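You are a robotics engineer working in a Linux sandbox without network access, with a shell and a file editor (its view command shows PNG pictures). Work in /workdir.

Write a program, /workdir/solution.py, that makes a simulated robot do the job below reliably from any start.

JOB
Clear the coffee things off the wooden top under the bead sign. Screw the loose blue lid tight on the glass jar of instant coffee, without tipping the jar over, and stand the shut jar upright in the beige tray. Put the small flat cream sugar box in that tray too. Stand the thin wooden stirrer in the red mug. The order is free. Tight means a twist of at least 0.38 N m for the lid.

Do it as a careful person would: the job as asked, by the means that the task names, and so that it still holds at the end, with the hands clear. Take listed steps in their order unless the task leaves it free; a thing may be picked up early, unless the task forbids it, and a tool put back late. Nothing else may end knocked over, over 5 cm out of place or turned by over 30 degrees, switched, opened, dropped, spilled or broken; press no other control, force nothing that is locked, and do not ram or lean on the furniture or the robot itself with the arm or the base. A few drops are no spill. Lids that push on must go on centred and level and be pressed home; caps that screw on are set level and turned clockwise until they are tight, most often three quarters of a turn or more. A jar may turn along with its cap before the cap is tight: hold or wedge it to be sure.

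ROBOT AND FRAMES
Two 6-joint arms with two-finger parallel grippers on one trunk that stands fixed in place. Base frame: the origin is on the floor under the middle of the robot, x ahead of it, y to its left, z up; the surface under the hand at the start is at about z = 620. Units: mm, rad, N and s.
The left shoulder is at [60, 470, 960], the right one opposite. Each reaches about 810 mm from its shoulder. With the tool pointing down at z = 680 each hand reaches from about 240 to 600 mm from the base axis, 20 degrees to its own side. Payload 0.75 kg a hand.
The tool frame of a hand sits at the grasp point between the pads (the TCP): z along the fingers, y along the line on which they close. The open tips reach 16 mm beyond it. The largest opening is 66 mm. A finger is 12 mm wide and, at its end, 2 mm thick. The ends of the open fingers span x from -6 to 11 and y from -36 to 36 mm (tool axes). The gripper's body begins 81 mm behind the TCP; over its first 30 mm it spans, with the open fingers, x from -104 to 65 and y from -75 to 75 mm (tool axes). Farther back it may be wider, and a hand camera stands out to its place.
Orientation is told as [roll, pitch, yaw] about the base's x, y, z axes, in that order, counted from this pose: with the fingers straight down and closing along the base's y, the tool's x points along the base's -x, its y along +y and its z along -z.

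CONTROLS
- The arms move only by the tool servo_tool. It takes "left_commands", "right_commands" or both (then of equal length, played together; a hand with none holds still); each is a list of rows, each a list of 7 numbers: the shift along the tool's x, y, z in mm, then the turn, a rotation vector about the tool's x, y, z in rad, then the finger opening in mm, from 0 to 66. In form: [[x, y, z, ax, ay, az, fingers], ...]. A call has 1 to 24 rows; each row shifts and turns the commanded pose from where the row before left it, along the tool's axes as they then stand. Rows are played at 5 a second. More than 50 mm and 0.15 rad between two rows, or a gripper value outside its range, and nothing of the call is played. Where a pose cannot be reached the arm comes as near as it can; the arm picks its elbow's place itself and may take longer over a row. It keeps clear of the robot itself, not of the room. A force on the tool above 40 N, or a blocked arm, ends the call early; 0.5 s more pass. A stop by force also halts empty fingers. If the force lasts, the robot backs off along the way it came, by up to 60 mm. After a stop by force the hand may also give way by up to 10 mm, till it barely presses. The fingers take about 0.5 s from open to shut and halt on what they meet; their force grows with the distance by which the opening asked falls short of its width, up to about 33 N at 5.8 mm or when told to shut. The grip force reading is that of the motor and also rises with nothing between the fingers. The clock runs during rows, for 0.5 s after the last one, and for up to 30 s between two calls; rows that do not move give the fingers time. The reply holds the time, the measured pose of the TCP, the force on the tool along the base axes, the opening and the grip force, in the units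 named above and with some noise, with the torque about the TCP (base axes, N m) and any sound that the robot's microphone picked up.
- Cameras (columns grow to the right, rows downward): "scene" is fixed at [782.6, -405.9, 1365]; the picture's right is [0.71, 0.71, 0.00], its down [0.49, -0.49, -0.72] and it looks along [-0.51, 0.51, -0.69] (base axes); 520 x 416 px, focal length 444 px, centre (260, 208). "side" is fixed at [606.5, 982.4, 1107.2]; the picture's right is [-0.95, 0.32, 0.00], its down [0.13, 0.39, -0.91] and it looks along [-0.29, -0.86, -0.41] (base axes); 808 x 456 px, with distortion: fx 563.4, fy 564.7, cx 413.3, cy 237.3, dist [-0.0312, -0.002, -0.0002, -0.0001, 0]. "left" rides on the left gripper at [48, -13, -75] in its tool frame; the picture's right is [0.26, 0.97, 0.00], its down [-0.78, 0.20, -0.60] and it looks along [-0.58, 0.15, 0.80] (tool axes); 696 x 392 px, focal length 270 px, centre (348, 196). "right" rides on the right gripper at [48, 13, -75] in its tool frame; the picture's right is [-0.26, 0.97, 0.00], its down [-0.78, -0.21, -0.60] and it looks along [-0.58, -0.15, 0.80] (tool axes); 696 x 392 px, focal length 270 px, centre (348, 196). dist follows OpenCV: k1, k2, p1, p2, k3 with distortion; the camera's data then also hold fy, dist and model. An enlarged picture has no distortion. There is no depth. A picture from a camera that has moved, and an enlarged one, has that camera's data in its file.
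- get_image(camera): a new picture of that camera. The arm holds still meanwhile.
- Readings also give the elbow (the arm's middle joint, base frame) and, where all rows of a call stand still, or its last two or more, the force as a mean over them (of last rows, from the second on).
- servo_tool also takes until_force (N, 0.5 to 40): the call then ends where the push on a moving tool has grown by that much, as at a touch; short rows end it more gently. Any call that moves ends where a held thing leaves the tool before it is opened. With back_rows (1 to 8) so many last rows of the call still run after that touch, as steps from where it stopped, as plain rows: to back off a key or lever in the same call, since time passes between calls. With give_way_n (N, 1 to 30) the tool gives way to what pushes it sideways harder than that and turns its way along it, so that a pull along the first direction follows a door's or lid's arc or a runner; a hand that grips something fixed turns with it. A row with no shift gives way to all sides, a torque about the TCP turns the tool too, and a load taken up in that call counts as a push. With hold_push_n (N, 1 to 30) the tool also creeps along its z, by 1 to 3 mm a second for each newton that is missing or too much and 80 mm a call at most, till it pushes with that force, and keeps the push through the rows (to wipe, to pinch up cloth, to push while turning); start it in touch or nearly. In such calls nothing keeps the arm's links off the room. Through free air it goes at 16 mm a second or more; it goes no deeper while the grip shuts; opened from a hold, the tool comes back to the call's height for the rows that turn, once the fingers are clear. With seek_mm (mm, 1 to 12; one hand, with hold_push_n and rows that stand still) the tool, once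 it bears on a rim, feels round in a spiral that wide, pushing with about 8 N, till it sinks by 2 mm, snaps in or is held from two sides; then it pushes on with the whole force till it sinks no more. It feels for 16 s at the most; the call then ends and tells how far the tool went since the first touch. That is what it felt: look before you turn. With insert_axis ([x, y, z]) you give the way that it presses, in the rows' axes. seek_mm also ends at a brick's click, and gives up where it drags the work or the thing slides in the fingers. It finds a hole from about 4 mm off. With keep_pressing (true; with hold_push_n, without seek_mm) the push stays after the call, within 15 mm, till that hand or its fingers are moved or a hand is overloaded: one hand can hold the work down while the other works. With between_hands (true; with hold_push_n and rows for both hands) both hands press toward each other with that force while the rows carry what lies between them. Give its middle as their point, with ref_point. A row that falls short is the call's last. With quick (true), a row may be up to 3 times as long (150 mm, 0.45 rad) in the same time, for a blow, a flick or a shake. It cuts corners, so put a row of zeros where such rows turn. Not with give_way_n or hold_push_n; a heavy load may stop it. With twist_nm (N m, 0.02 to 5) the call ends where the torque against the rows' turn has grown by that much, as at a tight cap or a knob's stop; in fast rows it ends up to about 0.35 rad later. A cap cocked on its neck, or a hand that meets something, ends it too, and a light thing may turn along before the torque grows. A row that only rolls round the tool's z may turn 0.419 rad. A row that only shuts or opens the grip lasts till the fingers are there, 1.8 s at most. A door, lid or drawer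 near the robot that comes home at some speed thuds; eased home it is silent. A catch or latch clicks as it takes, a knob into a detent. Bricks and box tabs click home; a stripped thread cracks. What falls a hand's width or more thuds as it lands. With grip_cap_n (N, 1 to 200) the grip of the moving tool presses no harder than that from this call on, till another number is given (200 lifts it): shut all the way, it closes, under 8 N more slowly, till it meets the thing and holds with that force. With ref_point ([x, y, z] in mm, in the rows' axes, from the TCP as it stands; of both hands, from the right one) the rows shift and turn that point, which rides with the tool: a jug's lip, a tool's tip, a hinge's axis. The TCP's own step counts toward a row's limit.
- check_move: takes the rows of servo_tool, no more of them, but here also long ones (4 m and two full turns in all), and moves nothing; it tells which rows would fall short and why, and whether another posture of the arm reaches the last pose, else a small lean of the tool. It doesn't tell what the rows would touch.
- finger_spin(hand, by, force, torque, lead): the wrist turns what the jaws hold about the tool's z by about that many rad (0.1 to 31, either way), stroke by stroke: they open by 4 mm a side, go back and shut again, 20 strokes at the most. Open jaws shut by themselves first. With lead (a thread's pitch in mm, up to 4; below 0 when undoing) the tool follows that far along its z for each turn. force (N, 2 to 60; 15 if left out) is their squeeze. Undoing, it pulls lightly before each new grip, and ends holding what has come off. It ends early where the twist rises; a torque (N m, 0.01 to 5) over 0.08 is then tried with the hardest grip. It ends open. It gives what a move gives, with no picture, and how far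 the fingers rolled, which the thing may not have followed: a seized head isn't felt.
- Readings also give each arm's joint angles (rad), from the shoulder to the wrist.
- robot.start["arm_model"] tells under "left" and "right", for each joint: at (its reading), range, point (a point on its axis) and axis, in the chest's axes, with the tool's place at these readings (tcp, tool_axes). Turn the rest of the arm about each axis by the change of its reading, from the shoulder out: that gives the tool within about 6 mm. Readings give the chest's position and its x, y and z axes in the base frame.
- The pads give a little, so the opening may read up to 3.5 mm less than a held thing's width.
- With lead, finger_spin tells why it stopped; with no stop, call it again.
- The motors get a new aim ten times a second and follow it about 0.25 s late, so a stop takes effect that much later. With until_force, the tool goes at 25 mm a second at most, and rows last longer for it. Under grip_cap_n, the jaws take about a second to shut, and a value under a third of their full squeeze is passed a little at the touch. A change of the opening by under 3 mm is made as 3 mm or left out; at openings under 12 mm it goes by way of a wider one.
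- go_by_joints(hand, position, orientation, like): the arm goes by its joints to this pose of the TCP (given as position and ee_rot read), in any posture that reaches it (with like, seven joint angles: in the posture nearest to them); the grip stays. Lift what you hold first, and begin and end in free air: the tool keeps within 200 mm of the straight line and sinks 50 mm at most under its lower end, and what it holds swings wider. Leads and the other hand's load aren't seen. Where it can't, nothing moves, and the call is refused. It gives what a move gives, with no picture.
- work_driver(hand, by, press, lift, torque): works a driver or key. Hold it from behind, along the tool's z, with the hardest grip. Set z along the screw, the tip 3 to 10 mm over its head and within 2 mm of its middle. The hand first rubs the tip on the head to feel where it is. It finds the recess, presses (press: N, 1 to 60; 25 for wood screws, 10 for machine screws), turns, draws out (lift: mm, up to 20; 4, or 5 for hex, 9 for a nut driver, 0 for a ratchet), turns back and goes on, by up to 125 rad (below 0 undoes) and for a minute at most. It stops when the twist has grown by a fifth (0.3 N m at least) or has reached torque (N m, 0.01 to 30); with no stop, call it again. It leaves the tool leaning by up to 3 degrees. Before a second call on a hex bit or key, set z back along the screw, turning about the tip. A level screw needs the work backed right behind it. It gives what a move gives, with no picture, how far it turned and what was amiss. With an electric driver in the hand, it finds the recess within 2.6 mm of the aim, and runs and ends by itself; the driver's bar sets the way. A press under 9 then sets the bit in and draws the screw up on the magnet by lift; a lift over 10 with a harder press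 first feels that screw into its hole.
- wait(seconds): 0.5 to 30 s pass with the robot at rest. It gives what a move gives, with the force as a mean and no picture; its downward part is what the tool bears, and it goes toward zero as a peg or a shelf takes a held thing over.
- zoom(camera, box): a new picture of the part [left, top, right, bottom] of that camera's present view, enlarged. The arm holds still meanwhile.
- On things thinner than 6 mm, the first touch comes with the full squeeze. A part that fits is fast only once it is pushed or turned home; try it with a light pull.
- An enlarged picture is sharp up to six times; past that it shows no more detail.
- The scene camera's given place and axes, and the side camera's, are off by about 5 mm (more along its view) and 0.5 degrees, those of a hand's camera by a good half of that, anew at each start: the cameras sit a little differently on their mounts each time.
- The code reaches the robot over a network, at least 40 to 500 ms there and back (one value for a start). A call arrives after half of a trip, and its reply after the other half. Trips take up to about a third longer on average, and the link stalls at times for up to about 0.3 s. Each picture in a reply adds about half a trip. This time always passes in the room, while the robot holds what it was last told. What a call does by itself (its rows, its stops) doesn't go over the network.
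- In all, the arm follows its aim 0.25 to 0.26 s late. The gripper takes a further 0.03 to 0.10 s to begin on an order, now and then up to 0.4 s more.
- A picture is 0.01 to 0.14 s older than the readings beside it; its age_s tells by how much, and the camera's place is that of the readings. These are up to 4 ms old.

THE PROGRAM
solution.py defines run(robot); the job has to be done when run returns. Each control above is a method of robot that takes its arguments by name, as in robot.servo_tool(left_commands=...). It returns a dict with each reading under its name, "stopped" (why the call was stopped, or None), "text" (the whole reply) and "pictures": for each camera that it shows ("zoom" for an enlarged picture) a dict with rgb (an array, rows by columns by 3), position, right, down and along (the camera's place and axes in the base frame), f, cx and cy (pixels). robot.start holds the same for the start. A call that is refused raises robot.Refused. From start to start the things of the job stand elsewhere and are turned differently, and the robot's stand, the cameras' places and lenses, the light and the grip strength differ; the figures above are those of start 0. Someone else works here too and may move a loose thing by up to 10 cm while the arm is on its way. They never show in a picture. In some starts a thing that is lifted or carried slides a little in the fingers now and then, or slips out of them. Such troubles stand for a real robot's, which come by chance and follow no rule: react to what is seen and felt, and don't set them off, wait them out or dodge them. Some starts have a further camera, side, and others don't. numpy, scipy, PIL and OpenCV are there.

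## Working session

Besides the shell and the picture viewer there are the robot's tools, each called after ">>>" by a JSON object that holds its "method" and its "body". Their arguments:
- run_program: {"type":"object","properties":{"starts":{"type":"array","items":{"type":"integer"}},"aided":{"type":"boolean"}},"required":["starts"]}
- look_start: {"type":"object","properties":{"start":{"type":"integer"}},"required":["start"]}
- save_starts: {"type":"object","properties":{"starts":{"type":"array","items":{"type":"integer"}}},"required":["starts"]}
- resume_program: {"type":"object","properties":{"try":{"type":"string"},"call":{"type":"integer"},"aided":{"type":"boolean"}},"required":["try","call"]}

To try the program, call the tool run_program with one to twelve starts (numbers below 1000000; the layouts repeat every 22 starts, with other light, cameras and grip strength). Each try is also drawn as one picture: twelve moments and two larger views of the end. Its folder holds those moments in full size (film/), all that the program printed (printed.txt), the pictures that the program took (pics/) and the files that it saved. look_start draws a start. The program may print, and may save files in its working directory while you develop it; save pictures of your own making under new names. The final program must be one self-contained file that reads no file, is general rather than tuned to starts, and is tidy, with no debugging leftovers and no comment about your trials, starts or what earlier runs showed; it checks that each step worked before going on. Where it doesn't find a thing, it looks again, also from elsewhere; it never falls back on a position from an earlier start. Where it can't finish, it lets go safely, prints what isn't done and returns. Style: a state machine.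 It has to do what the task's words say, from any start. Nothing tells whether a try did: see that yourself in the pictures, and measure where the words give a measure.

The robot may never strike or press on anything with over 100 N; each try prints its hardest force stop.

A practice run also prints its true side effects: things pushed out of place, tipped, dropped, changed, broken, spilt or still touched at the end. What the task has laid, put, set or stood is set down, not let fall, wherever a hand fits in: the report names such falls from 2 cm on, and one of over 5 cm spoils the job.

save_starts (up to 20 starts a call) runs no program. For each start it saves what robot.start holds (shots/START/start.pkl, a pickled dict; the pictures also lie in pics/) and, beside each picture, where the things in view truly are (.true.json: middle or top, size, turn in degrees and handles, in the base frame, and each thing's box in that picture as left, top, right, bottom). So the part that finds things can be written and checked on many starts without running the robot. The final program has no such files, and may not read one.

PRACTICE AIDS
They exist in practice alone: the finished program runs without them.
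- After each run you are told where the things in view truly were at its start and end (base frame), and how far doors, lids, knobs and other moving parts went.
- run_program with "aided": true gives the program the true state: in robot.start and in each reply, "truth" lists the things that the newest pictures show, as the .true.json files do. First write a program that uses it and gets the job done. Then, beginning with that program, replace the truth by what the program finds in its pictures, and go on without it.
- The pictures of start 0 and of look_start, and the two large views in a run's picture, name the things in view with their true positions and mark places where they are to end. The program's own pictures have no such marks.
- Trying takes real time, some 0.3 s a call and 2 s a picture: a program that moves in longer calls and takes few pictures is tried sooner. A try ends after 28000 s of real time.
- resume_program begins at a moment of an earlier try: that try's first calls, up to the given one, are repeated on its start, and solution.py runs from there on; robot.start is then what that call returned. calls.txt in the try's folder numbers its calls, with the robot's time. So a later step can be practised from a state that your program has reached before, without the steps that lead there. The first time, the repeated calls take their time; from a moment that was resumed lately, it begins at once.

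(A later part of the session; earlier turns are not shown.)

```bash
cd /workdir; cat src/10_base.py src/20_camera.py
```

```text
"""Clears the coffee things off the wooden top.

The robot first photographs the top with both hand cameras, calibrates its arms on these pictures and finds the
things.  A state machine then screws the lid on the jar (the left hand turns, the right one wedges the jar), stands
the jar in the tray, lays the sugar box beside it and stands the stirrer in the mug.  Units: mm, rad, N.
"""
import itertools
from dataclasses import dataclass, replace

import cv2
import numpy as np
from scipy.spatial.transform import Rotation

TABLE = 620.0                       # height of the wooden top
UP = np.array([0.0, 0.0, 1.0])
OPEN = 66.0                         # widest finger opening
TIP = 16.0                          # the fingertips reach this far beyond the TCP
PAD = 10.0                          # and the middle of the pads this far


class Setback(Exception):
    """A step did not go as planned; the state machine looks again and decides anew."""


# ---------------------------------------------------------------------------------------------------- geometry

def rot_x(a):
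    c, s = np.cos(a), np.sin(a)
    return np.array([[1, 0, 0], [0, c, -s], [0, s, c]])


def rot_y(a):
    c, s = np.cos(a), np.sin(a)
    return np.array([[c, 0, s], [0, 1, 0], [-s, 0, c]])


def rot_z(a):
    c, s = np.cos(a), np.sin(a)
    return np.array([[c, -s, 0], [s, c, 0], [0, 0, 1]])


def from_rotvec(vector):
    return Rotation.from_rotvec(vector).as_matrix()


def to_rotvec(matrix):
    return Rotation.from_matrix(matrix).as_rotvec()


def wrap(angle):
    return (angle + np.pi) % (2 * np.pi) - np.pi


def unit(vectors):
    return vectors / np.linalg.norm(vectors, axis=-1, keepdims=True)


def heading(angle):
    return np.array([np.cos(angle), np.sin(angle), 0.0])


def at_height(point, z):
    return np.array([point[0], point[1], z], float)


def apart(a, b):
    """Distance between two points as seen from above."""
    return float(np.hypot(a[0] - b[0], a[1] - b[1]))


DOWN = np.diag([-1.0, 1.0, -1.0])   # tool axes with the fingers straight down


def tool_axes(roll, pitch, yaw):
    return rot_z(yaw) @ rot_y(pitch) @ rot_x(roll) @ DOWN


# -------------------------------------------------------------------------------------------------------- arms

class Chain:
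    """Kinematics of one arm, from its joint readings q.  A pose is (position, axes) of the TCP.

    The error holds the six joints' offsets from their readings, the shoulder's shift and the tilt of its stand.
    """
    UPPER, CRANK, FORE, HAND = np.hypot(60, 300), np.arctan2(60, 300), 300.0, 199.7
    FLANGE = np.array([[0.0, 0, 1], [0, 1, 0], [-1, 0, 0]])
    LOWEST = np.array([-2.9, -1.7, 0.1, -2.85, -1.7, -2.9])       # joint ranges with room for friction
    HIGHEST = np.array([2.9, 1.215, 3.0, 2.85, 2.05, 2.9])
    REACH = 563.0                                                 # of the wrist, from the shoulder

    def __init__(self, side, error=np.zeros(11)):
        self.sign = 1 if side == "right" else -1
        self.offset = error[:6]
        self.shoulder = np.array([60.0, -470.0 * self.sign, 960.0]) + error[6:9]
        self.stand = from_rotvec([*error[9:], 0])

    def links(self, q):
        """The pose at q, and a point on the axis and the axis of each joint."""
        q = q + self.offset
        waist = self.stand @ rot_z(self.sign * q[0])
        upper = waist @ rot_y(q[1])
        fore = upper @ rot_y(q[2] - np.pi / 2)
        bent = fore @ rot_x(self.sign * q[3])
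        hand = bent @ rot_y(q[4]) @ rot_x(self.sign * q[5])
        elbow = self.shoulder + upper @ [60, 0, 300]
        wrist = elbow + fore[:, 0] * self.FORE
        points = np.array([self.shoulder, self.shoulder, elbow, wrist, wrist, wrist])
        axes = np.array([self.sign * waist[:, 2], upper[:, 1], fore[:, 1], self.sign * fore[:, 0], bent[:, 1],
                         self.sign * hand[:, 0]])
        return (wrist + hand[:, 0] * self.HAND, hand @ self.FLANGE), points, axes

    def forward(self, q):
        return self.links(q)[0]

    def inverse(self, pose, near=np.zeros(6)):
        """The joint readings for a pose, with the forearm's roll as close as can be to that in near."""
        position, axes = self.stand.T @ (pose[0] - self.shoulder), self.stand.T @ pose[1]
        wrist = position - self.HAND * axes[:, 2]
        azimuth, out = np.arctan2(wrist[1], wrist[0]), np.hypot(wrist[0], wrist[1])
        cos = min(1.0, (wrist @ wrist - self.UPPER ** 2 - self.FORE ** 2) / (2 * self.UPPER * self.FORE))
        bend = np.arccos(cos)
        rise = np.arctan2(out, wrist[2]) - np.arctan2(self.FORE * np.sin(bend), self.UPPER + self.FORE * cos)
        m = (rot_z(azimuth) @ rot_y(rise + bend - np.pi / 2)).T @ axes @ self.FLANGE.T
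        roll = self.sign * np.arctan2(m[1, 0], -m[2, 0])
        if abs(wrap(roll + np.pi) - near[3]) < abs(roll - near[3]):
            roll = wrap(roll + np.pi)
        m = rot_x(self.sign * roll).T @ m
        return np.array([self.sign * azimuth, rise - self.CRANK, bend + self.CRANK, roll,
                         np.arctan2(-m[2, 0], m[0, 0]), self.sign * np.arctan2(-m[1, 2], m[1, 1])]) - self.offset

    def allows(self, pose, q, spare):
        """Whether the arm reaches a pose with so many mm to spare, its joints in range and its wrist bent."""
        stretch = np.linalg.norm(pose[0] - self.HAND * pose[1][:, 2] - self.shoulder) + spare
        in_range = np.minimum(q - self.LOWEST, self.HIGHEST - q).min() > spare / 500
        return stretch <= self.REACH and in_range and abs(q[4]) > 0.15

    def azimuth(self, point):
        return np.arctan2(point[1] - self.shoulder[1], point[0] - self.shoulder[0])

    def pose_of(self, stance):
        """The pose for a stance [x, y, z, lean, swing], in which the fingers close along a level line.

        x, y and z give the middle of the pads; lean tips the fingers forward from straight down, and swing turns
        that forward direction away from the line that leads out from the shoulder.
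        """
        axes = rot_z(self.azimuth(stance) + stance[4]) @ rot_y(-stance[3]) @ DOWN
        return stance[:3] - PAD * axes[:, 2], axes

    def forward_of(self, stance):
        return heading(self.azimuth(stance) + stance[4])


def between(stances, step):
    """Stances along the straight legs through the given ones, so many mm apart."""
    yield stances[0]
    for start, end in itertools.pairwise(stances):
        count = int(max(np.linalg.norm((end - start)[:3]) / step, np.linalg.norm((end - start)[3:]) / 0.13)) + 1
        yield from np.linspace(start, end, count + 1)[1:]


def raised(stance, height):
    return stance + [0, 0, height, 0, 0]


def shifted(stance, shift):
    return stance + [*shift, 0, 0]


class Link:
    """The robot with its newest readings and both arms."""

    def __init__(self, robot):
        self.robot, self.reply = robot, robot.start
        self.left, self.right = Arm(self, "left"), Arm(self, "right")
        self.arms = (self.left, self.right)

    def call(self, tool, **arguments):
        """Runs a tool that gives readings and tells why it was stopped, if it was."""
        try:
            self.reply = getattr(self.robot, tool)(**arguments)
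        except self.robot.Refused as refusal:
            raise Setback(f"{tool} was refused: {refusal}") from refusal
        if self.reply["stopped"]:
            for arm in self.arms:
                arm.command, arm.lead, arm.load = arm.read_pose(), np.zeros(6), 0.0
        return self.reply["stopped"]


class Arm:
    """One arm, driven to true poses in spite of its faulty readings, soft joints and friction."""
    STIFFNESS = np.array([43, 265, 227, 10.4, 37, 10.4])          # N m / rad

    def __init__(self, link, side):
        self.link, self.side = link, side
        self.stated = Chain(side)           # the arm as its servo and its readings take it to be
        self.chain = Chain(side)            # the arm as it is
        self.command = self.read_pose()     # the pose that the servo aims at, in its own terms
        self.lead = np.zeros(6)             # how far that aim runs ahead of the joints to overcome friction
        self.bias = np.zeros((2, 6))        # learnt part of the joints' lag, when rising and when falling
        self.load = 0.0                     # downward force to exert; below zero, a weight to bear
        self.opening = OPEN
        self.eye = Eye(self, link.robot.start["pictures"][side])

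    def reading(self, name):
        return np.array(self.link.reply[f"{self.side}_{name}"], float)

    def read_pose(self):
        return self.reading("position"), tool_axes(*self.reading("ee_rot"))

    def joints(self, pose=None):
        """Joint readings, sharpened by the pose reading where the wrist is not stretched."""
        coarse = np.delete(self.reading("joint angles"), 2)
        fine = self.stated.inverse(pose or self.read_pose(), coarse)
        return fine if abs(coarse[4]) > 0.2 else coarse

    def pose(self):
        return self.chain.forward(self.joints())

    def stance(self):
        position, axes = self.pose()
        pads, forward = position + PAD * axes[:, 2], np.cross(axes[:, 1], UP)
        swing = wrap(np.arctan2(forward[1], forward[0]) - self.chain.azimuth(pads))
        return np.array([*pads, np.arctan2(axes[:, 2] @ forward, -axes[2, 2]), swing])

    def width(self):
        return float(self.reading("grip_width"))

    def lag(self, q):
        """By how much the joints come to rest beyond their aim, after rising and after falling."""
        points = self.chain.links(q)[1]
        out = apart(points[3], points[0]) - 330
        return self.bias + [[-0.0025, 0.002 + 2e-5 * out, -0.003, -0.002, -0.004, -0.003],
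                            [0.0025, 0.033 + 5e-5 * out, 0.011, 0.002, 0.005, 0.003]]

    def aim(self, q):
        """The pose to command so that the joints rest at q and the tool exerts its load."""
        (position, _), points, axes = self.chain.links(q)
        torques = np.cross(axes, position - points) @ UP * -self.load / 1000
        return self.stated.forward(q + self.lead + torques / self.STIFFNESS)

    def play(self, aims, rest=0, **options):
        """Commands these poses one after the other, then rests for so many rows; tells why it was stopped."""
        rows = []
        for position, axes in aims:
            shift, turn = position - self.command[0], to_rotvec(self.command[1].T @ axes)
            count = int(max(np.linalg.norm(shift) / 49, np.linalg.norm(turn) / 0.148)) + 1
            for i in range(count):
                frame = self.command[1] @ from_rotvec(turn * i / count)
                rows.append([*(frame.T @ shift / count).tolist(), *(turn / count).tolist(), self.opening])
            self.command = position, axes
        rows += [[0, 0, 0, 0, 0, 0, self.opening]] * rest
        for first in range(0, len(rows), 24):
            stopped = self.link.call("servo_tool", **{f"{self.side}_commands": rows[first:first + 24]}, **options)
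            if stopped:
                return stopped
        return None

    def follow(self, poses, rest=0, free=True):
        """Goes through true poses.  In free air it also learns from where the joints end."""
        passed, aims, trend = self.joints(), [], np.zeros(6)
        for pose in poses:
            q = self.chain.inverse(pose, passed)
            moves = np.abs(q - passed) > 0.0007
            trend = np.where(moves, np.sign(q - passed), trend)
            rising, falling = self.lag(q)
            self.lead = np.where(moves, np.where(trend > 0, -rising, -falling), self.lead)
            passed = np.where(moves, q, passed)
            aims.append(self.aim(q))
        stopped = self.play(aims, rest)
        if stopped:
            raise Setback(f"the {self.side} arm was stopped: {stopped}")
        if free:
            miss = np.clip(self.joints() - q, -0.006, 0.006)
            self.bias = np.clip(self.bias + 0.5 * miss * [trend > 0, trend < 0], -0.008, 0.008)

    def line(self, pose, step=35.0, **options):
        """Goes straight to a pose, by so many mm a row."""
        position, axes = self.pose()
        shift, turn = pose[0] - position, to_rotvec(axes.T @ pose[1])
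        count = int(max(np.linalg.norm(shift) / step, np.linalg.norm(turn) / 0.11)) + 1
        self.follow([(position + shift * t, axes @ from_rotvec(turn * t)) for t in np.arange(1, count + 1) / count],
                    **options)

    def move(self, *stances, step=35.0, **options):
        """Goes through stances, by so many mm a row."""
        path = list(between([self.stance(), *stances], step))[1:]
        self.follow([self.chain.pose_of(stance) for stance in path], **options)

    def settle(self, pose, tolerance=1.0, tries=5):
        """Corrects the last millimetres till the TCP rests at the pose."""
        for _ in range(tries):
            if np.abs(self.pose()[0] - pose[0]).max() < tolerance:
                break
            self.follow([pose], rest=1)

    def jump(self, q):
        """Goes by the joints to q, through free air."""
        position, axes = self.stated.forward(q)
        stopped = self.link.call("go_by_joints", hand=self.side, position=position.tolist(),
                                 orientation=Rotation.from_matrix(axes @ DOWN).as_euler("xyz").tolist(),
                                 like=np.insert(q, 2, 0).tolist())
        if stopped:
            raise Setback(f"the {self.side} arm was stopped: {stopped}")
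        self.command, self.lead = (position, axes), q - self.joints()

    def grip(self, opening, force=200):
        """Moves the fingers, which press no harder than force, and gives their width."""
        self.opening = float(opening)
        self.play([], rest=3, grip_cap_n=force)
        return self.width()

    def shoot(self):
        return Shot(self.eye, self.link.robot.get_image(camera=self.side)["pictures"][self.side])

# ----------------------------------------------------------------------------------------------------- cameras

def camera_axes(picture):
    u, _, v = np.linalg.svd(np.array([picture["right"], picture["down"], picture["along"]]).T)
    return u @ v


class Eye:
    """A hand camera: its stated mount on the tool, the mount's error, and how it renders the scene."""

    def __init__(self, arm, picture):
        self.arm = arm
        self.place = np.array([48.0, 13.0 * arm.chain.sign, -75.0])
        self.axes = arm.read_pose()[1].T @ camera_axes(picture)
        self.error = np.zeros(6)            # shift and turn of the true mount, in the tool's axes
        self.clear = None                   # pixels that the open fingers do not cover
        self.wood = None                    # colour of the wooden top

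    def pose(self, q, chain, error):
        position, axes = chain.forward(q)
        return position + axes @ (self.place + error[:3]), axes @ from_rotvec(error[3:]) @ self.axes


class Shot:
    """A picture of a hand camera with the joint readings at which it was taken."""

    def __init__(self, eye, picture):
        self.eye, self.rgb, self.focal = eye, picture["rgb"], picture["f"]
        self.centre = np.array([picture["cx"], picture["cy"]]) - 0.5
        axes = camera_axes(picture) @ eye.axes.T
        self.joints = eye.arm.joints((picture["position"] - axes @ eye.place, axes))

    def camera(self):
        return self.eye.pose(self.joints, self.eye.arm.chain, self.eye.error)

    def rays(self, pixels):
        """Directions of pixels in the camera's axes."""
        return unit(np.c_[(pixels - self.centre) / self.focal, np.ones(len(pixels))])

    def project(self, points):
        position, axes = self.camera()
        local = (points - position) @ axes
        return self.centre + self.focal * local[..., :2] / np.maximum(local[..., 2:], 1e-3)

    def sample(self, image, pixels):
        """An image's values at a table of pixels, and which of these pixels are in sight."""
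        pixels = pixels.clip(-1e4, 1e4).astype(np.float32)
        return (cv2.remap(image, pixels, None, cv2.INTER_LINEAR),
                cv2.remap(self.eye.clear, pixels, None, cv2.INTER_NEAREST) > 0)

    def tints(self, blur):
        """How much lighter, redder and yellower than the wood each pixel is, as logarithms."""
        ratio = (cv2.GaussianBlur(self.rgb.astype(np.float32), (0, 0), blur) + 4) / (self.eye.wood + 4)
        red, green, blue = np.log(ratio, dtype=np.float32).transpose(2, 0, 1)
        return (red + green + blue) / 3, red - green, green - blue


def learn_look(eye, shots):
    """Learns which pixels the fingers, dark in nearly all shots, leave clear, and the colour of the wood."""
    light = np.percentile([cv2.GaussianBlur(shot.rgb.max(2), (0, 0), 1.5) for shot in shots], 70, axis=0)
    bright = cv2.threshold(light.astype(np.uint8), 0, 1, cv2.THRESH_OTSU)[1]
    eye.clear = cv2.erode(bright, np.ones((9, 9), np.uint8))
    x, y = np.mgrid[300:680:4, -300:200:4]
    samples = [shot.sample(shot.rgb, shot.project(np.dstack([x, y, np.full(x.shape, TABLE)]))) for shot in shots]
    eye.wood = np.median(np.vstack([colours[seen] for colours, seen in samples]), axis=0)


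class Calibration:
    """Finds the errors of both arms and of their cameras' mounts from features that the shots share.

    Matching rays have to meet, and most meet on the wooden top or on the floor.
    """
    SPREAD = np.tile([0.02, 0.008, 0.008, 0.04, 0.04, 0.04, 3, 3, 3, 0.007, 0.007, 3, 3, 3, 0.005, 0.005, 0.005], 2)

    def __init__(self, arms, shots):
        self.arms, self.shots = arms, shots
        self.features = [self.detect(shot) for shot in shots]
        self.unknowns = np.zeros(len(self.SPREAD))

    @staticmethod
    def detect(shot):
        sift = cv2.SIFT_create(1500, contrastThreshold=0.004, enable_precise_upscale=True)
        points, looks = sift.detectAndCompute(cv2.cvtColor(shot.rgb, cv2.COLOR_RGB2GRAY), shot.eye.clear)
        return shot.rays(np.array([point.pt for point in points])), np.sqrt(looks / looks.sum(1, keepdims=True))

    def models(self, unknowns):
        return {arm: (Chain(arm.side, part[:11]), part[11:]) for arm, part in zip(self.arms, np.split(unknowns, 2))}

    def cameras(self, unknowns):
        models = self.models(unknowns)
        poses = [shot.eye.pose(shot.joints, *models[shot.eye.arm]) for shot in self.shots]
        return np.array([pose[0] for pose in poses]), np.array([pose[1] for pose in poses])

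    def match(self, gate, ratio):
        """Pairs of features that look alike and whose rays pass within the angle gate of each other."""
        places, axes = self.cameras(self.unknowns)
        pairs = []
        for i, j in itertools.combinations(range(len(self.shots)), 2):
            (rays_i, looks_i), (rays_j, looks_j) = self.features[i], self.features[j]
            a, b, base = rays_i @ axes[i].T, rays_j @ axes[j].T, unit(places[j] - places[i])
            likeness = looks_i @ looks_j.T
            likeness *= np.abs(unit(np.cross(base, a)).astype(np.float32) @ b.T.astype(np.float32)) < gate
            likeness *= (a @ base)[:, None] > b @ base - gate
            own, best = np.arange(len(a)), likeness.argmax(1)
            first, mutual = likeness[own, best], likeness.argmax(0)[best] == own
            likeness[own, best] = 0
            good = mutual & (first > 0.9) & (1 - first < ratio ** 2 * (1 - likeness.max(1)))
            pairs.append(np.c_[np.tile([i, j], (good.sum(), 1)), rays_i[good], rays_j[best[good]]])
        self.pairs = np.vstack(pairs)

    def misses(self, unknowns, level):
        """For each pair, in pixels: how far its rays miss each other, and how far they miss meeting at level."""
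        places, axes = self.cameras(unknowns)
        i, j = self.pairs[:, :2].astype(int).T
        a = np.einsum("nij,nj->ni", axes[i], self.pairs[:, 2:5])
        b = np.einsum("nij,nj->ni", axes[j], self.pairs[:, 5:])
        across_a, across_b = np.cross(places[j] - places[i], a), np.cross(places[j] - places[i], b)
        gap = (across_a * b).sum(1) / np.sqrt((across_a ** 2 + across_b ** 2).sum(1))
        spot = sum(places[k] + ray * ((level - places[k, 2]) / np.minimum(ray[:, 2], -0.05))[:, None]
                   for k, ray in ((i, a), (j, b))) / 2
        parallax = np.arccos((unit(spot - places[i]) * unit(spot - places[j])).sum(1).clip(-1, 1))
        depth = (parallax - np.arccos((a * b).sum(1).clip(-1, 1))) / np.sqrt(2)
        return np.array([gap, depth]) * self.shots[0].focal

    def improve(self, scale, with_levels):
        """One robust Gauss-Newton step, in which misses beyond scale count less and less."""
        on_floor, on_top = (np.abs(self.misses(self.unknowns, z)[1]) for z in (0.0, TABLE))
        level = np.where(on_floor < on_top, 0.0, TABLE)
        misses = self.misses(self.unknowns, level)
        weights = np.cumprod(1 / (1 + (misses / scale) ** 2), axis=0) * [[1], [with_levels]] / max(0.5, scale / 2)
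        slopes = np.array([((self.misses(self.unknowns + nudge, level) - misses) * weights).ravel() / 1e-3
                           for nudge in np.diag(self.SPREAD * 1e-3)])
        pull = slopes @ (misses * weights).ravel() + self.unknowns / self.SPREAD
        self.unknowns = self.unknowns - self.SPREAD * np.linalg.solve(slopes @ slopes.T + np.eye(len(pull)), pull)
        return (np.abs(misses[0]) < 0.7).mean()

    def apply(self):
        """Calibrates the arms and gives the share of the pairs that bear the result out."""
        self.match(0.25, 0.75)
        for scale in (20, 15, 10, 7, 5, 4, 3, 2, 2, 1.5, 1, 1):
            self.improve(scale, False)
        self.match(0.012, 0.8)
        for scale in (2, 1.5, 1, 1, 0.7, 0.7, 0.5, 0.5, 0.5, 0.5):
            share = self.improve(scale, True)
        for arm, model in self.models(self.unknowns).items():
            arm.chain, arm.eye.error = model
        return share


# Views for the survey, as x, y outward, z, roll, pitch and yaw of the right hand; the left hand's are mirrored.
VIEWS = [(340, 260, 980, 0, 0.25, 0), (300, 170, 1000, 0.15, 0.2, 0.45), (450, 200, 960, 0, 0.1, -0.1),
         (400, 170, 910, -0.2, 0.35, -0.7), (330, 340, 900, 0.25, 0.1, -0.5), (470, 330, 1010, 0.35, 0.3, 0.5),
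         (360, 250, 900, -0.15, -0.15, 1.1), (300, 330, 1000, 0.1, -0.2, 0.3)]


def view_pose(arm, view):
    x, y, z, roll, pitch, yaw = view
    sign = arm.chain.sign
    return np.array([x, 40.0 - sign * y, z]), tool_axes(sign * roll, pitch, sign * yaw)
```

```bash
cd /workdir; cat src/30_things.py src/40_plans.py
```

```text
# ------------------------------------------------------------------------------------------------------ things

def ramp(value, zero, one):
    return np.clip((value - zero) / (one - zero), 0, 1)


# Each of these rates pixels from 0 to 1 by their tints against the wood.

def is_wood(light, red, yellow):
    return ramp(np.hypot(red, yellow), 0.09, 0.04) * ramp(light, -0.6, -0.4)


def is_blue(light, red, yellow):
    return ramp(yellow, -0.15, -0.45) * ramp(light, -1.0, -0.7)


def is_red(light, red, yellow):
    return ramp(red, 0.05, 0.35)


def is_mug(light, red, yellow):
    grey = ramp(red, -0.04, -0.09) * ramp(yellow, -0.03, -0.08) * ramp(yellow, -0.35, -0.25) * ramp(light, -0.8, -0.5)
    return np.maximum(is_red(light, red, yellow), 0.6 * grey)


def is_coffee(light, red, yellow):
    return ramp(light, -0.2, -0.55) * ramp(red, 0.25, 0.1) * (1 - is_blue(light, red, yellow))


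def is_cream(light, red, yellow):
    return ramp(red, -0.03, -0.09) * ramp(yellow, -0.01, -0.05) * ramp(yellow, -0.25, -0.15) * ramp(light, -0.2, 0.0)


def is_beige(light, red, yellow):
    return ramp(red, -0.03, -0.08) * ramp(yellow, -0.06, -0.02) * ramp(light, -0.6, -0.3)


def is_straw(light, red, yellow):
    return ramp(yellow - red, 0.01, 0.06) * ramp(red, -0.11, -0.07) * ramp(light, -0.4, -0.2)


@dataclass(frozen=True)
class Grip:
    """How a thing is held: the pads' height above its foot, the range of widths that they read, and so on."""
    height: float
    widths: tuple
    force: float = 200.0
    weight: float = 0.0
    opening: float = OPEN


@dataclass(frozen=True)
class Thing:
    """An upright prism over a rectangle with rounded corners: half its straight sides, and the corners' radius."""
    name: str
    half: tuple
    radius: float
    height: float
    body: object = None                 # rates the pixels that may belong to it
    edge: object = None                 # rates the pixels just inside its outline
    grip: Grip = None
    x: float = 0.0
    y: float = 0.0
    yaw: float = 0.0
    foot: float = TABLE

    @property
    def base(self):
        return np.array([self.x, self.y, self.foot])

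    @property
    def top(self):
        return np.array([self.x, self.y, self.foot + self.height])

    @property
    def is_round(self):
        return not any(self.half)

    @property
    def size(self):
        """Radius of the circle round its footprint."""
        return np.hypot(*self.half) + self.radius

    def at(self, point, **changes):
        return replace(self, x=float(point[0]), y=float(point[1]), **changes)

    def outside(self, points):
        """How far points lie outside its footprint; below zero inside."""
        beyond = np.abs((points[..., :2] - self.base[:2]) @ rot_z(self.yaw)[:2, :2]) - self.half
        return np.linalg.norm(np.maximum(beyond, 0), axis=-1) + np.minimum(beyond.max(-1), 0) - self.radius

    def ring(self, level, grow=0.0):
        """Points round its outline, so far above its foot."""
        angles = (np.arange(48) + 0.5) * np.pi / 24
        normals = np.c_[np.cos(angles), np.sin(angles)]
        flat = np.sign(normals) * self.half + normals * (self.radius + grow)
        return np.c_[flat, np.full(48, level)] @ rot_z(self.yaw).T + self.base


LID = Thing("lid", (0, 0), 32.5, 26.0, is_blue, is_blue, Grip(14.5, (61, 65.3)))
JAR = Thing("jar", (0, 0), 40.0, 163.0, is_coffee, is_coffee, Grip(152, (55, 64), weight=4.5))
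MUG = Thing("mug", (0, 0), 39.0, 95.0, is_mug, is_red)
HANDLE = Thing("handle", (14, 0), 7.0, 85.0, is_red)
BOX = Thing("sugar box", (29, 19), 1.0, 12.0, is_cream, is_cream, Grip(9.5, (34, 63), force=7))
STIRRER = Thing("stirrer", (64, 4), 1.0, 4.0, is_straw, is_straw, Grip(6.5, (1.5, 12), force=15, opening=36))
TRAY = Thing("tray", (120, 90), 10.0, 40.0, is_beige, is_beige)
TRAY_WALL, TRAY_FLOOR, MUG_FLOOR = 8.0, TABLE + 2, TABLE + 6

CELL = 2.0
GRID = np.mgrid[150:790:CELL, -560:700:CELL].transpose(1, 2, 0)


def plan_view(shots, rate, level):
    """The mean rating that the shots give each cell of the grid at that height, and which cells they show."""
    total, count = np.zeros(GRID.shape[:2], np.float32), np.zeros(GRID.shape[:2], np.float32)
    points = np.dstack([GRID, np.full(GRID.shape[:2], level)])
    for shot in shots:
        rating, seen = shot.sample(rate(*shot.tints(1.0)), shot.project(points))
        weight = seen * np.minimum(1, 400 / np.linalg.norm(points - shot.camera()[0], axis=-1)) ** 3
        total += rating * weight
        count += weight
    return total / np.maximum(count, 1e-6), (count > 0).astype(np.float32)


def average(view, mask):
    """The mean of a plan view over a mask, for each place of the mask; what is mostly unseen rates low."""
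    rating, seen = (cv2.filter2D(layer, -1, (mask / mask.sum()).astype(np.float32), borderType=cv2.BORDER_CONSTANT)
                    for layer in view)
    return rating / np.maximum(seen, 0.8)


def spot(thing, shots, within=np.inf):
    """The likeliest place of a thing, at most so far from where it was: filled with its colour, with wood round it."""
    def is_ground(*tints):
        ground = is_wood(*tints) if thing.foot == TABLE else is_beige(*tints)
        return ground * (1 - thing.body(*tints))

    levels = np.linspace(0, min(thing.height, 110), 3) if thing.height > 20 else [thing.height / 2]
    inside = [plan_view(shots, thing.body, thing.foot + level) for level in levels]
    ground = plan_view(shots, is_ground, thing.foot)
    reach = (thing.size + 24) // CELL * CELL
    cells = np.mgrid[-reach:reach + 1:CELL, -reach:reach + 1:CELL].transpose(1, 2, 0)
    allowed = (np.linalg.norm(GRID - thing.base[:2], axis=-1) <= within) & (GRID[..., 0] > 220) & (GRID[..., 0] < 730)
    best = 0.0, thing
    for yaw in [0.0] if thing.is_round else np.arange(0, np.pi, np.pi / 48):
        outside = thing.at((0, 0), yaw=yaw).outside(cells)
        around = (outside > 4) & (outside < 20)
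        one_side = cells @ heading(yaw + np.pi / 2)[:2] > 0
        sides = [around & one_side, around & ~one_side] if thing.height < 20 else [around]
        score = (np.mean([average(view, outside < 0) for view in inside], axis=0)
                 * np.sqrt(np.min([average(ground, side) for side in sides], axis=0).clip(0)) * allowed)
        cell = np.unravel_index(score.argmax(), score.shape)
        if score[cell] > best[0]:
            best = float(score[cell]), thing.at(GRID[cell], yaw=yaw)
    return best


def outline(thing, shot):
    """Points of a thing on its silhouette in a shot, and the silhouette's outward normals there."""
    corners = np.vstack([thing.ring(0), thing.ring(thing.height)])
    hull = corners[cv2.convexHull(shot.project(corners).astype(np.float32), returnPoints=False)[:, 0]]
    hull = np.vstack([hull, hull[:1]])
    pixels = shot.project(hull)
    sides = np.diff(pixels, axis=0)
    run = np.r_[0, np.linalg.norm(sides, axis=1).cumsum()]
    marks = (np.arange(120) + 0.5) / 120 * run[-1]
    normals = unit(sides[np.searchsorted(run, marks) - 1] @ [[0, -1], [1, 0]])
    return np.array([np.interp(marks, run, coordinate) for coordinate in hull.T]).T, normals


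def refine(thing, shots, span=6.0):
    """Shifts and turns a thing till its silhouette lies on the edges in the shots; tells what share of it does."""
    images = [thing.edge(*shot.tints(0.7)) for shot in shots]
    size = np.hypot(*thing.half)
    for step in (span / 4, span / 12, span / 36):
        shifts = np.arange(-4, 5) * step
        turns = shifts[1:-1] / size if size else np.zeros(1)
        trials = np.array(list(itertools.product(shifts, shifts, turns)))
        contrasts = []
        for shot, image in zip(shots, images):
            points, normals = outline(thing, shot)
            moved = points + (trials * [1, 1, 0])[:, None] + trials[:, 2, None, None] * np.cross(UP, points - thing.base)
            pixels = shot.project(moved)
            across = normals * max(1.2, step * shot.focal / np.linalg.norm(thing.base - shot.camera()[0]))
            (inner, seen), (outer, also) = shot.sample(image, pixels - across), shot.sample(image, pixels + across)
            contrasts.append((inner - outer)[:, (seen & also).all(0)])
        contrast = np.hstack(contrasts)
        if contrast.shape[1] < 50:
            return 0.0, thing
        best = contrast.sum(1).argmax()
        thing = thing.at(thing.base + trials[best], yaw=thing.yaw + trials[best, 2])
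    return float((contrast[best] > 0.15).mean()), thing


# ------------------------------------------------------------------------------------------------------- plans

HIGH = 880.0                        # above this height the hands are clear of all things
MARGINS = (24.0, 12.0, 4.0)         # clearances to plan with, the safest first
LEANS = (0.0, 0.2, 0.35, 0.5, 0.6, 0.7, 0.85, 1.0)
LIFTS = ((12, 30, 52, 85), (120, 180, 260))
SWINGS = sorted(np.arange(-7, 8) * 0.38, key=abs)
FURNITURE = [Thing("robot's bench", (140, 700), 0.0, 212.0, x=38), Thing("drawers", (100, 900), 0.0, 275.0, x=875),
             Thing("coffee machine", (150, 150), 0.0, 285.0, x=710, y=-530)]
SPOTS = np.mgrid[305:530:15, -40:330:15].reshape(2, -1).T        # where things may be put down for a while

# Balls that cover the hand, as x, y, z and radius in the tool's axes; for a finger, y counts from its pad.
PALM = np.array([[0, y, -98, 18] for y in (-58, -30, 0, 30, 58)]
                + [[50, -10, -85, 18], [50, 10, -85, 18], [28, 0, -108, 22], [-45, 0, -106, 25], [-82, 0, -108, 26],
                   [0, 0, -140, 42], [0, 0, -200, 40]], float)
FINGER = np.array([[0, 2, 11, 5], [0, 4, -4, 10], [0, 6, -28, 16], [0, 8, -58, 21]], float)


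def way_in(chain, thing, stance):
    """The stances that lead to a grasp: from high up to a close view, and on to the thing.

    Round things nearly fill the open fingers, which therefore come down beside them and slide over them.
    """
    beside = shifted(stance, -22 * chain.forward_of(stance))
    view = shifted(beside, -85 * chain.pose_of(stance)[1][:, 2])
    return [raised(view, max(0.0, HIGH - view[2])), view, beside if thing.is_round else raised(stance, 25), stance]


def way_to_wedge(chain, jar):
    """The stances in which the nearly level fingers come in under the lid, astride the jar's shoulder."""
    stance = np.array([jar.x, jar.y, jar.foot, 1.35, 0.0])
    return [shifted(stance, UP * height - short * chain.forward_of(stance))
            for short, height in ((135, 250), (80, 200), (50, 137), (8, 136.5))]


def middle_grasps(thing, leans=LEANS):
    return [np.array([thing.x, thing.y, thing.foot + thing.grip.height, lean, swing])
            for lean in leans for swing in SWINGS]


def box_grasps(chain, box):
    """Stances for the box, the best first.  Far off it may be taken askew, by its near part or across its length."""
    ranked = set()
    turns = ((0, 0, 0), (0, 0.28, 0.4), (0, 0.52, 0.9), (np.pi / 2, 0, 1.2), (np.pi / 2, 0.12, 1.8))
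    for (across, askew, cost), sign, end, short, lean in itertools.product(turns, (1, -1), (0, np.pi), (0, 11), LEANS):
        facing = box.yaw + across + end
        pinch = box.base + UP * box.grip.height - short * heading(facing)
        ranked.add((cost + lean + short / 30, *pinch, lean, wrap(facing + sign * askew - chain.azimuth(pinch))))
    return np.array(sorted(ranked))[:, 1:]


@dataclass
class Transfer:
    """A plan to take a thing in one stance, lift it, and leave it in another stance."""
    arm: Arm
    thing: Thing
    pick: np.ndarray
    lift: float
    place: np.ndarray
    target: Thing

    def legs(self):
        """The ways on which the thing is carried.  From one to the next, high up, the arm goes by its joints."""
        level = self.pick[2] + self.lift
        up, down = [self.pick, raised(self.pick, self.lift)], [raised(self.place, level - self.place[2]), self.place]
        return [up, down] if level > HIGH else [up + down]


class Room:
    """The things that are in the way, and the moves that clear them by a margin."""

    def __init__(self, things, margin):
        self.things, self.margin = list(things), margin

    def without(self, *things):
        return Room([other for other in self.things if other.name not in {thing.name for thing in things}], self.margin)

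    def changed(self, thing):
        return Room([*self.without(thing).things, thing], self.margin)

    def sideways(self, points):
        """For each thing: how far points lie beside it, and the height of its top.  Of the tray, the wall counts."""
        for thing in self.things + FURNITURE:
            out = thing.outside(points)
            yield np.maximum(out, -out - TRAY_WALL if thing.name == TRAY.name else 0), thing.top[2]

    def has_space(self, thing):
        """Whether a thing can stand at its place, which is in the tray if its foot is."""
        in_tray = any(other.name == TRAY.name and other.outside(thing.base) < 0 for other in self.things)
        return (in_tray == (thing.foot == TRAY_FLOOR)
                and all(out > thing.size + self.margin for out, _ in self.without(thing).sideways(thing.base)))

    def admits(self, arm, stances, opening=OPEN):
        """Whether the arm can pass through these stances."""
        path, q = [], np.zeros(6)
        for stance in between(stances, 30):
            pose = arm.chain.pose_of(stance)
            q = arm.chain.inverse(pose, q)
            if not arm.chain.allows(pose, q, self.margin / 2):
                return False
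            path.append((pose, q))
        fingers = FINGER + [0, opening / 2, 0, 0]
        hand = np.vstack([PALM, fingers, fingers * [1, -1, 1, 1]])
        balls = []
        for (position, axes), q in path:
            elbow, wrist = arm.chain.links(q)[1][2:4]
            balls.append(np.vstack([position + hand[:, :3] @ axes.T, wrist + np.outer([0.2, 0.45], elbow - wrist)]))
        balls, radii = np.array(balls), np.r_[hand[:, 3], 38, 38]
        return all((np.hypot(out, np.maximum(balls[..., 2] - top, 0)) > radii + self.margin).all()
                   for out, top in self.sideways(balls))

    def can_grasp(self, arm, thing, stance):
        way = way_in(arm.chain, thing, stance)
        return all(self.without(thing).admits(arm, part, thing.grip.opening) for part in (way[-1:], way))

    def grasps(self, arm, thing, lean):
        """The stances with this lean in which the arm can take or leave a thing by its middle."""
        return (stance for stance in middle_grasps(thing, [lean]) if self.can_grasp(arm, thing, stance))

    def least_lift(self, thing, end):
        """By how much a thing has to be lifted to clear what lies on the straight way to end."""
        crossed = [top for out, top in self.without(thing).sideways(np.linspace(thing.base, end[:3], 60))
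                   if out.min() < thing.size + max(self.margin, 10)]
        return max([thing.foot, *crossed]) - thing.foot + 12

    def can_do(self, plan):
        first, *others = plan.legs()
        return all(self.without(plan.thing).admits(plan.arm, leg, plan.thing.grip.opening)
                   for leg in [way_in(plan.arm.chain, plan.thing, plan.pick) + first, *others])

    def transfer(self, arm, thing, stances, targets):
        """A plan that takes a thing in the first possible of the stances to the first possible target, or None.

        Low ways come first, so that what slips out does not fall far.
        """
        picks = {}
        for stance in stances:
            if len(picks.get(stance[3], ())) < 2 and self.can_grasp(arm, thing, stance):
                picks.setdefault(stance[3], []).append(stance)
        for lifts, lean, target in itertools.product(LIFTS, picks, targets):
            enough = [lift for lift in lifts if lift >= self.least_lift(thing, target.base)]
            places = self.grasps(arm, target, lean) if enough else ()
            for lift, place, pick in itertools.product(enough, places, picks[lean]):
                plan = Transfer(arm, thing, pick, lift, place, target)
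                if self.can_do(plan):
                    return plan
        return None

    def spots(self, thing, near):
        """The thing at each free spot of the table, the closest to near first."""
        placed = (thing.at(point, foot=TABLE) for point in sorted(SPOTS, key=lambda point: apart(point, near)))
        return [other for other in placed if self.has_space(other)]

    def spots_in(self, tray, thing, side):
        """The thing at each free spot in the tray, beginning at the end that lies toward side."""
        best = tray.base + 58 * heading(tray.yaw) * np.sign(heading(tray.yaw) @ side)
        points = tray.base + np.mgrid[-84:85:14, -42:43:14, 0:1].reshape(3, -1).T @ rot_z(tray.yaw).T
        placed = (thing.at(point, foot=TRAY_FLOOR) for point in sorted(points, key=lambda point: apart(point, best)))
        return [other for other in placed if self.has_space(other)]


class Planner:
    """Chooses how to do each part of the job, from where the things are."""
    BENCH = (365.0, 95.0)               # about here both hands can best work on the jar

    def __init__(self, link, things, margin):
        self.left, self.right = link.arms
        self.things, self.room = things, Room(things.values(), margin)

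    def box_to_tray(self):
        box = self.things[BOX.name]
        spots = self.room.spots_in(self.things[TRAY.name], box, heading(-np.pi / 3))
        return self.room.transfer(self.left, box, box_grasps(self.left.chain, box), spots)

    def box_relay(self):
        """Brings the box to where the left hand can take it with ease."""
        box = self.things[BOX.name]
        spots = [spot for spot in self.room.spots(box, self.BENCH) if self.is_handy(spot) and apart(spot.base, box.base) > 40]
        plans = (self.room.transfer(arm, box, box_grasps(arm.chain, box), spots) for arm in (self.left, self.right))
        return next(filter(None, plans), None)

    def jar_to_tray(self, stances):
        jar = self.things[JAR.name]
        spots = self.room.spots_in(self.things[TRAY.name], jar, heading(2 * np.pi / 3))
        return self.room.transfer(self.left, jar, stances, spots)

    def is_handy(self, thing):
        """Whether the upright left hand has room to work above a thing."""
        return apart(thing.base, self.left.chain.shoulder) < 545 - self.room.margin / 2

    def lid_grasp(self, room, lid):
        return next(room.grasps(self.left, lid, 0.0), None)

    def lid_relay(self, room):
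        """Brings the lid to where the left hand can take it upright."""
        lid = self.things[LID.name]
        spots = [spot for spot in room.spots(lid, lid.base) if self.is_handy(spot)
                 and apart(spot.base, lid.base) > 10 and self.lid_grasp(room, spot) is not None]
        plans = [room.transfer(arm, lid, middle_grasps(lid), spots) for arm in (self.left, self.right)]
        return min(filter(None, plans), key=lambda plan: plan.lift / 100 + plan.pick[3], default=None)

    def jar_shift(self):
        """Brings the open jar to where the left hand can cap it and it does not block the lid."""
        jar, lid = self.things[JAR.name], self.things[LID.name]
        spots = [spot for spot in self.room.spots(jar, self.BENCH) if self.is_handy(spot)]
        for spot in spots[::2]:
            plan = (self.room.transfer(self.left, jar, middle_grasps(jar), [spot])
                    or self.room.transfer(self.right, jar, middle_grasps(jar), [spot]))
            room = self.room.changed(spot)
            if plan and (self.lid_grasp(room, lid) is not None or self.lid_relay(room)):
                return plan
        return None

    def wedge_spot(self):
        """The spot for the capped jar at which the right hand can wedge it, or None."""
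        jar, room = self.things[JAR.name], self.room.without(JAR, LID)
        for spot in room.spots(jar, self.BENCH):
            way = way_to_wedge(self.right.chain, spot)
            shoulder_angle = self.right.chain.inverse(self.right.chain.pose_of(way[-1]))[1]
            if self.is_handy(spot) and shoulder_angle < 1.08 and room.admits(self.right, way):
                return spot
        return None

    def stirrer_to_mug(self):
        """Takes the stirrer by one end and tips the hand till the other end hangs into the mug."""
        stirrer, mug = self.things[STIRRER.name], self.things[MUG.name]
        for tipping, arm, lean, facing in itertools.product((1.45, 1.3, 1.15), (self.right, self.left),
                                                            (-0.35, -0.15, 0.0, 0.2), stirrer.yaw + np.array([0, np.pi])):
            pinch = at_height(stirrer.base + 52 * heading(facing), stirrer.foot + stirrer.grip.height)
            pick = np.array([*pinch, lean, wrap(facing - arm.chain.azimuth(pinch))])
            for swing in SWINGS if self.room.can_grasp(arm, stirrer, pick) else ():
                place = np.array([mug.x, mug.y, MUG_FLOOR + 4 + 117 * np.sin(tipping), lean + tipping, swing])
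                place = shifted(place, 72 * np.cos(tipping) * arm.chain.forward_of(place))
                plan = Transfer(arm, stirrer, pick, 285, place, stirrer.at(mug.base, foot=MUG_FLOOR))
                if self.room.can_do(plan):
                    return plan
        return None
```

```bash
cd /workdir; cat solution.py dev/harness.py dev/survey.py dev/test_find.py dev/t_plan.py dev/truth.py dev/mont.py dev/last.sh; ls runs/040_start0 runs/040_start0/pics
```

```text
import sys; sys.path.insert(0,'/workdir/dev')
import harness, numpy as np
def run(robot):
    M=harness.load(); robot=harness.Robot(robot); link=M.Link(robot); shots=[]
    for k,view in enumerate(M.VIEWS):
        for arm in link.arms:
            pose=M.view_pose(arm,view)
            if k==0: arm.jump(arm.chain.inverse(pose))
            arm.line(pose,rest=1)
        shots+=[arm.shoot() for arm in link.arms]
    for arm in link.arms: M.learn_look(arm.eye,[s for s in shots if s.eye is arm.eye])
    M.Calibration(link.arms,shots).apply()
    W={k.name:M.refine(M.spot(k,shots)[1],shots)[1] for k in (M.LID,M.JAR,M.MUG,M.BOX,M.STIRRER,M.TRAY)}
    L,R=link.arms
    def gate(arm,st): arm.jump(arm.chain.inverse(arm.chain.pose_of(np.array(st,float))))
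    gate(R,[330,-330,960,.45,.85]); R.shoot()
    gate(L,[300,400,960,.45,-.97]); L.shoot()
    for arm in (L,R):
      for name in ('jar','lid','sugar box','stirrer'):
        t=W[name]; room=M.Room(W.values(),12)
        st=next((s for s in (M.box_grasps(arm.chain,t) if name=='sugar box' else M.middle_grasps(t)) if room.can_grasp(arm,t,s)),None)
        if st is None or (arm is R and name=='jar'): continue
        way=M.way_in(arm.chain,t,st); gate(arm,way[0]); arm.move(way[1],rest=1); arm.shoot(); print(arm.side,name,st.round(2),(arm.stance()-way[1]).round(2))
        arm.move(way[0])
      gate(arm,[300,400,960,.45,-.97] if arm is L else [330,-330,960,.45,.85])
"""Records (and replays) the robot's replies while the real program runs."""
import pickle, cv2, numpy as np, os, glob, time
def pack(r):
    r=dict(r)
    if r.get('pictures'): r['pictures']={k:{**p,'rgb':cv2.imencode('.png',p['rgb'])[1]} for k,p in r['pictures'].items()}
    return r
def unpack(r):
    r=dict(r)
    if r.get('pictures'): r['pictures']={k:{**p,'rgb':cv2.imdecode(p['rgb'],1)} for k,p in r['pictures'].items()}
    return r
def records(run):
    out=[]
    for f in sorted(glob.glob(f'/workdir/runs/{run}/rec*.pkl')):
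        with open(f,'rb') as fh:
            while True:
                try: out.append(pickle.load(fh))
                except EOFError: break
    return out
class EndOfRecord(BaseException): pass
class Robot:
    class Refused(Exception): pass
    def __init__(s,live=None,src=None,upto=None,verbose=False):
        s.live=live; s.old=records(src) if src else []; s.n=0; s.verbose=verbose; s.truth={}; s.size=0
        if live is not None: s.Refused=live.Refused
        if upto is not None: s.old=s.old[:upto+1]
        s.start=unpack(s.old[0][2]) if s.old else live.start
        s.note(s.start); s.keep(s.old[0] if s.old else ('start',{},pack(s.start)))
    def note(s,r):
        for t in r.get('truth') or []:
            if 'centre' in t: s.truth[t['name']]=t
    def keep(s,rec):
        if s.live is None: return
        b=pickle.dumps(rec); s.size+=len(b)
        with open('rec%02d.pkl'%(s.size//30e6),'ab') as f: f.write(b)
    def __getattr__(s,name):
        def call(**kw):
            s.n+=1
            if s.n<len(s.old):
                rec=s.old[s.n]
                if rec[0]!=name: raise RuntimeError(f'replay diverges at {s.n}: {rec[0]} vs {name}')
            elif s.live is None: raise EndOfRecord
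            else:
                try: rec=(name,kw,pack(getattr(s.live,name)(**kw)))
                except s.Refused as e: rec=(name,kw,str(e))
            s.keep(rec)
            if isinstance(rec[2],str): raise s.Refused(rec[2])
            r=unpack(rec[2]); s.note(r); r.pop('truth',None); return r
        return call
def build():
    src=''.join(open(f).read() for f in sorted(glob.glob('/workdir/src/*.py')))
    return src
def load():
    import types, sys, linecache
    src=build(); m=types.ModuleType('main'); sys.modules['main']=m
    linecache.cache['main.py']=(len(src),None,src.splitlines(True),'main.py')
    exec(compile(src,'main.py','exec'),m.__dict__); return m
import sys; sys.path.insert(0,'/workdir/dev')
import harness, numpy as np, pickle, os, time
np.set_printoptions(precision=2,suppress=True,linewidth=200)
M=harness.load()
def load(run,fresh=False):
    robot=harness.Robot(None,run); link=M.Link(robot); shots=[]
    for k,view in enumerate(M.VIEWS):
        for arm in link.arms:
            pose=M.view_pose(arm,view)
            if k==0: arm.jump(arm.chain.inverse(pose))
            arm.line(pose,rest=1)
        shots+=[arm.shoot() for arm in link.arms]
    for arm in link.arms: M.learn_look(arm.eye,[s for s in shots if s.eye is arm.eye])
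    f=f'/workdir/runs/{run}/cal.pkl'
    if fresh or not os.path.exists(f):
        t=time.time(); C=M.Calibration(link.arms,shots); share=C.apply(); print(run,'pairs',len(C.pairs),'share %.2f'%share,'t %.1f'%(time.time()-t))
        for a in link.arms: print('   ',a.side,(a.chain.offset*1e3).round(1),(a.chain.shoulder-a.stated.shoulder).round(1),(a.chain.stand[:2,2]*1e3).round(0),a.eye.error[:3].round(1),(a.eye.error[3:]*1e3).round(1))
        pickle.dump(C.unknowns,open(f,'wb'))
    for arm,p in zip(link.arms,pickle.load(open(f,'rb')).reshape(2,-1)): arm.chain,arm.eye.error=M.Chain(arm.side,p[:11]),p[11:]
    return link,shots,robot.truth
if __name__=='__main__':
    for s in range(11): load(f'039_start{s}',True)
from survey import *
NAMES={'lid':'lid','jar':'coffee jar','mug':'mug','sugar box':'sugar box','stirrer':'wooden stirrer','tray':'finished work tray'}
def true_thing(k,T):
    t=T[NAMES[k.name]]; c=np.array(t['centre']); yaw=np.radians(t['yaw'])
    if k.name=='mug': c=c-19.3*M.heading(yaw)
    if k.name=='sugar box': yaw+=np.pi/2
    return k.at(c,yaw=yaw)
def err(a,b): return '%5.1f %5.1f %3.0f'%(a.x-b.x,a.y-b.y,np.degrees(M.wrap(2*(a.yaw-b.yaw))/2) if any(a.half) else 0)
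if __name__=='__main__':
  for s in range(11):
    link,shots,T=load(f'039_start{s}'); line=f'{s:2d}'; t=time.time()
    for k in (M.LID,M.JAR,M.MUG,M.BOX,M.STIRRER,M.TRAY):
        tr=true_thing(k,T); sc,f=M.spot(k,shots); q,g=M.refine(f,shots)
        line+=f' |{k.name[:3]} {sc:.2f} {M.apart(f.base,tr.base):3.0f} {q:.2f} {err(g,tr)}'
    print(line,'%.0fs'%(time.time()-t))
from survey import *
import truth, types, sys
from test_find import true_thing
link=M.Link(harness.Robot(None,'039_start0'))
def world(s):
    d,T=truth.load(s)
    if 'finished work tray' not in T: T['finished work tray']=dict(centre=[420,350,640],yaw=20)
    W={k.name:true_thing(k,T) for k in (M.LID,M.JAR,M.MUG,M.BOX,M.STIRRER,M.TRAY)}
    m=W['mug']; W['handle']=M.HANDLE.at(m.base+57*M.heading(m.yaw),yaw=m.yaw)
    return W
def show(p): return f'{p.arm.side[0]} {p.thing.name[:3]} l{p.pick[3]:.1f} s{p.pick[4]:.1f}>{p.place[4]:.1f} h{p.lift:.0f} ({p.target.x:.0f},{p.target.y:.0f})'
def best(W,f):
    for m in M.MARGINS:
        r=f(M.Planner(link,W,m))
        if r is not None: return m,r
    return 0,None
if __name__=='__main__':
  for s in (map(int,sys.argv[1:]) if sys.argv[1:] else range(22)):
    W=world(s); t=time.time(); out=[]
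    for i in range(4):
        def step(P):
            if P.is_handy(W['jar']):
                g=P.lid_grasp(P.room,W['lid'])
                if g is not None: return g
                r=P.lid_relay(P.room)
                if r: return r
            return P.jar_shift()
        m,p=best(W,step)
        if p is None: out.append('LID?'); break
        if isinstance(p,np.ndarray): out.append(f'{m:.0f} cap s{p[4]:.1f}'); break
        out.append(f'{m:.0f} '+show(p)); W[p.thing.name]=p.target
    m,w=best(W,lambda P:P.wedge_spot()); out.append(f'{m:.0f} W({w.x:.0f},{w.y:.0f})' if w else 'W?')
    W.pop('lid'); W['jar']=w or W['jar']
    def stow(P):
        j=M.replace(W['jar'],grip=M.replace(M.JAR.grip,height=155)); t=W['tray']
        return P.room.transfer(link.left,j,M.middle_grasps(j,[0,.2]),P.room.spots_in(t,j,np.array([0,1,0])))
    m,p=best(W,stow); out.append(f'{m:.0f} '+show(p) if p else 'STOW?'); W['jar']=p.target
    for i in range(3):
        m,p=best(W,lambda P:P.box_to_tray())
        if not p: out.append('BOX?'); break
        out.append(f'{m:.0f} '+show(p)); W[p.thing.name]=p.target
        if p.target.foot>620: break
    m,p=best(W,lambda P:P.stirrer_to_mug()); out.append(f'{m:.0f} '+show(p)+f' L{p.place[3]:.2f}' if p else 'STIR?')
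    print(s,' | '.join(out),'%.0fs'%(time.time()-t),flush=True)
import json,glob,pickle,numpy as np
def load(s):
    d=pickle.load(open(f'/workdir/shots/{s}/start.pkl','rb'))
    T={}
    for f in glob.glob(f'/workdir/shots/{s}/pics/*.true.json'):
        for t in json.load(open(f))['things']:
            n=t['name']+('_top' if 'top' in t else '')
            T[n]=t
    return d,T
import sys,glob
from PIL import Image, ImageDraw
# usage: mont.py out cols width files...
out,cols,w=sys.argv[1],int(sys.argv[2]),int(sys.argv[3]); fs=sys.argv[4:]
if not fs: Image.new('RGB',(8,8)).save(out); print('no pictures'); sys.exit()
ims=[Image.open(f).convert('RGB') for f in fs]; ims=[i.resize((w,int(i.height*w/i.width)),Image.LANCZOS) for i in ims]
rows=[ims[i:i+cols] for i in range(0,len(ims),cols)]
M=Image.new('RGB',(w*cols,sum(max(i.height for i in r) for r in rows))); y=0; k=0
for r in rows:
    for j,i in enumerate(r):
        ImageDraw.Draw(i).text((3,3),'/'.join(fs[k].split('/')[-3::2]),fill=(255,255,0)); M.paste(i,(j*w,y)); k+=1
    y+=max(i.height for i in r)
M.save(out)
#!/bin/bash
# last.sh cols width : montage of the newest run's own pictures
cd /workdir; R=$(ls -dt runs/* | head -1); python3 dev/mont.py dev/t.png $1 $2 $(ls $R/pics/*.png | grep -v /000_ | tail -n ${3:-99})
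runs/040_start0:
calls.txt
film
film.png
pics
printed.txt
rec00.pkl
solution.py

runs/040_start0/pics:
000_left.json
000_left.png
000_right.json
000_right.png
000_scene.json
000_scene.png
000_side.json
000_side.png
006_left.json
006_left.png
007_right.json
007_right.png
010_left.json
010_left.png
011_right.json
011_right.png
015_left.json
015_left.png
016_right.json
016_right.png
020_left.json
020_left.png
021_right.json
021_right.png
024_left.json
024_left.png
025_right.json
025_right.png
030_left.json
030_left.png
031_right.json
031_right.png
035_left.json
035_left.png
036_right.json
036_right.png
040_left.json
040_left.png
041_right.json
041_right.png
044_right.json
044_right.png
046_left.json
046_left.png
050_left.json
050_left.png
054_left.json
054_left.png
059_left.json
059_left.png
066_right.json
066_right.png
```

```bash
cd /workdir; cat runs/040_start0/printed.txt; python3 dev/mont.py dev/t.png 2 696 $(ls runs/040_start0/pics/*.png | tail -n 6); cp dev/t.png dev/t0.png; cat runs/040_start1/printed.txt; python3 dev/mont.py dev/t.png 2 696 $(ls runs/040_start1/pics/*.png | tail -n 8)
```

```text
left jar [2.530e+02 1.765e+02 7.720e+02 0.000e+00 3.800e-01] [ 0.26 -1.7   1.2   0.    0.  ]
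left lid [309.    61.   634.5    0.    -0.76] [ 1.26 -1.99  0.13 -0.    0.  ]
left sugar box [ 6.1683e+02  1.9150e+02  6.2950e+02  5.0000e-01 -1.0000e-01] [-1.42 -0.11 -0.2  -0.    0.  ]
right stirrer [ 470.83 -131.83  626.5     0.      0.  ] [-0.42 -0.25  1.55 -0.    0.  ]
left jar [305.5   93.67 772.     0.     0.  ] [-0.37 -0.18 -0.21 -0.    0.01]
right lid [ 3.0683e+02 -3.9670e+01  6.3450e+02  0.0000e+00 -3.8000e-01] [-0.38  0.89  0.48 -0.   -0.  ]
right sugar box [ 4.4067e+02 -7.0000e+00  6.2950e+02  5.0000e-01 -5.4000e-01] [-0.43  0.66  0.24 -0.   -0.  ]
right stirrer [ 383.5  -302.33  626.5     0.      0.  ] [ 2.53  0.69  0.93  0.01 -0.  ]
```

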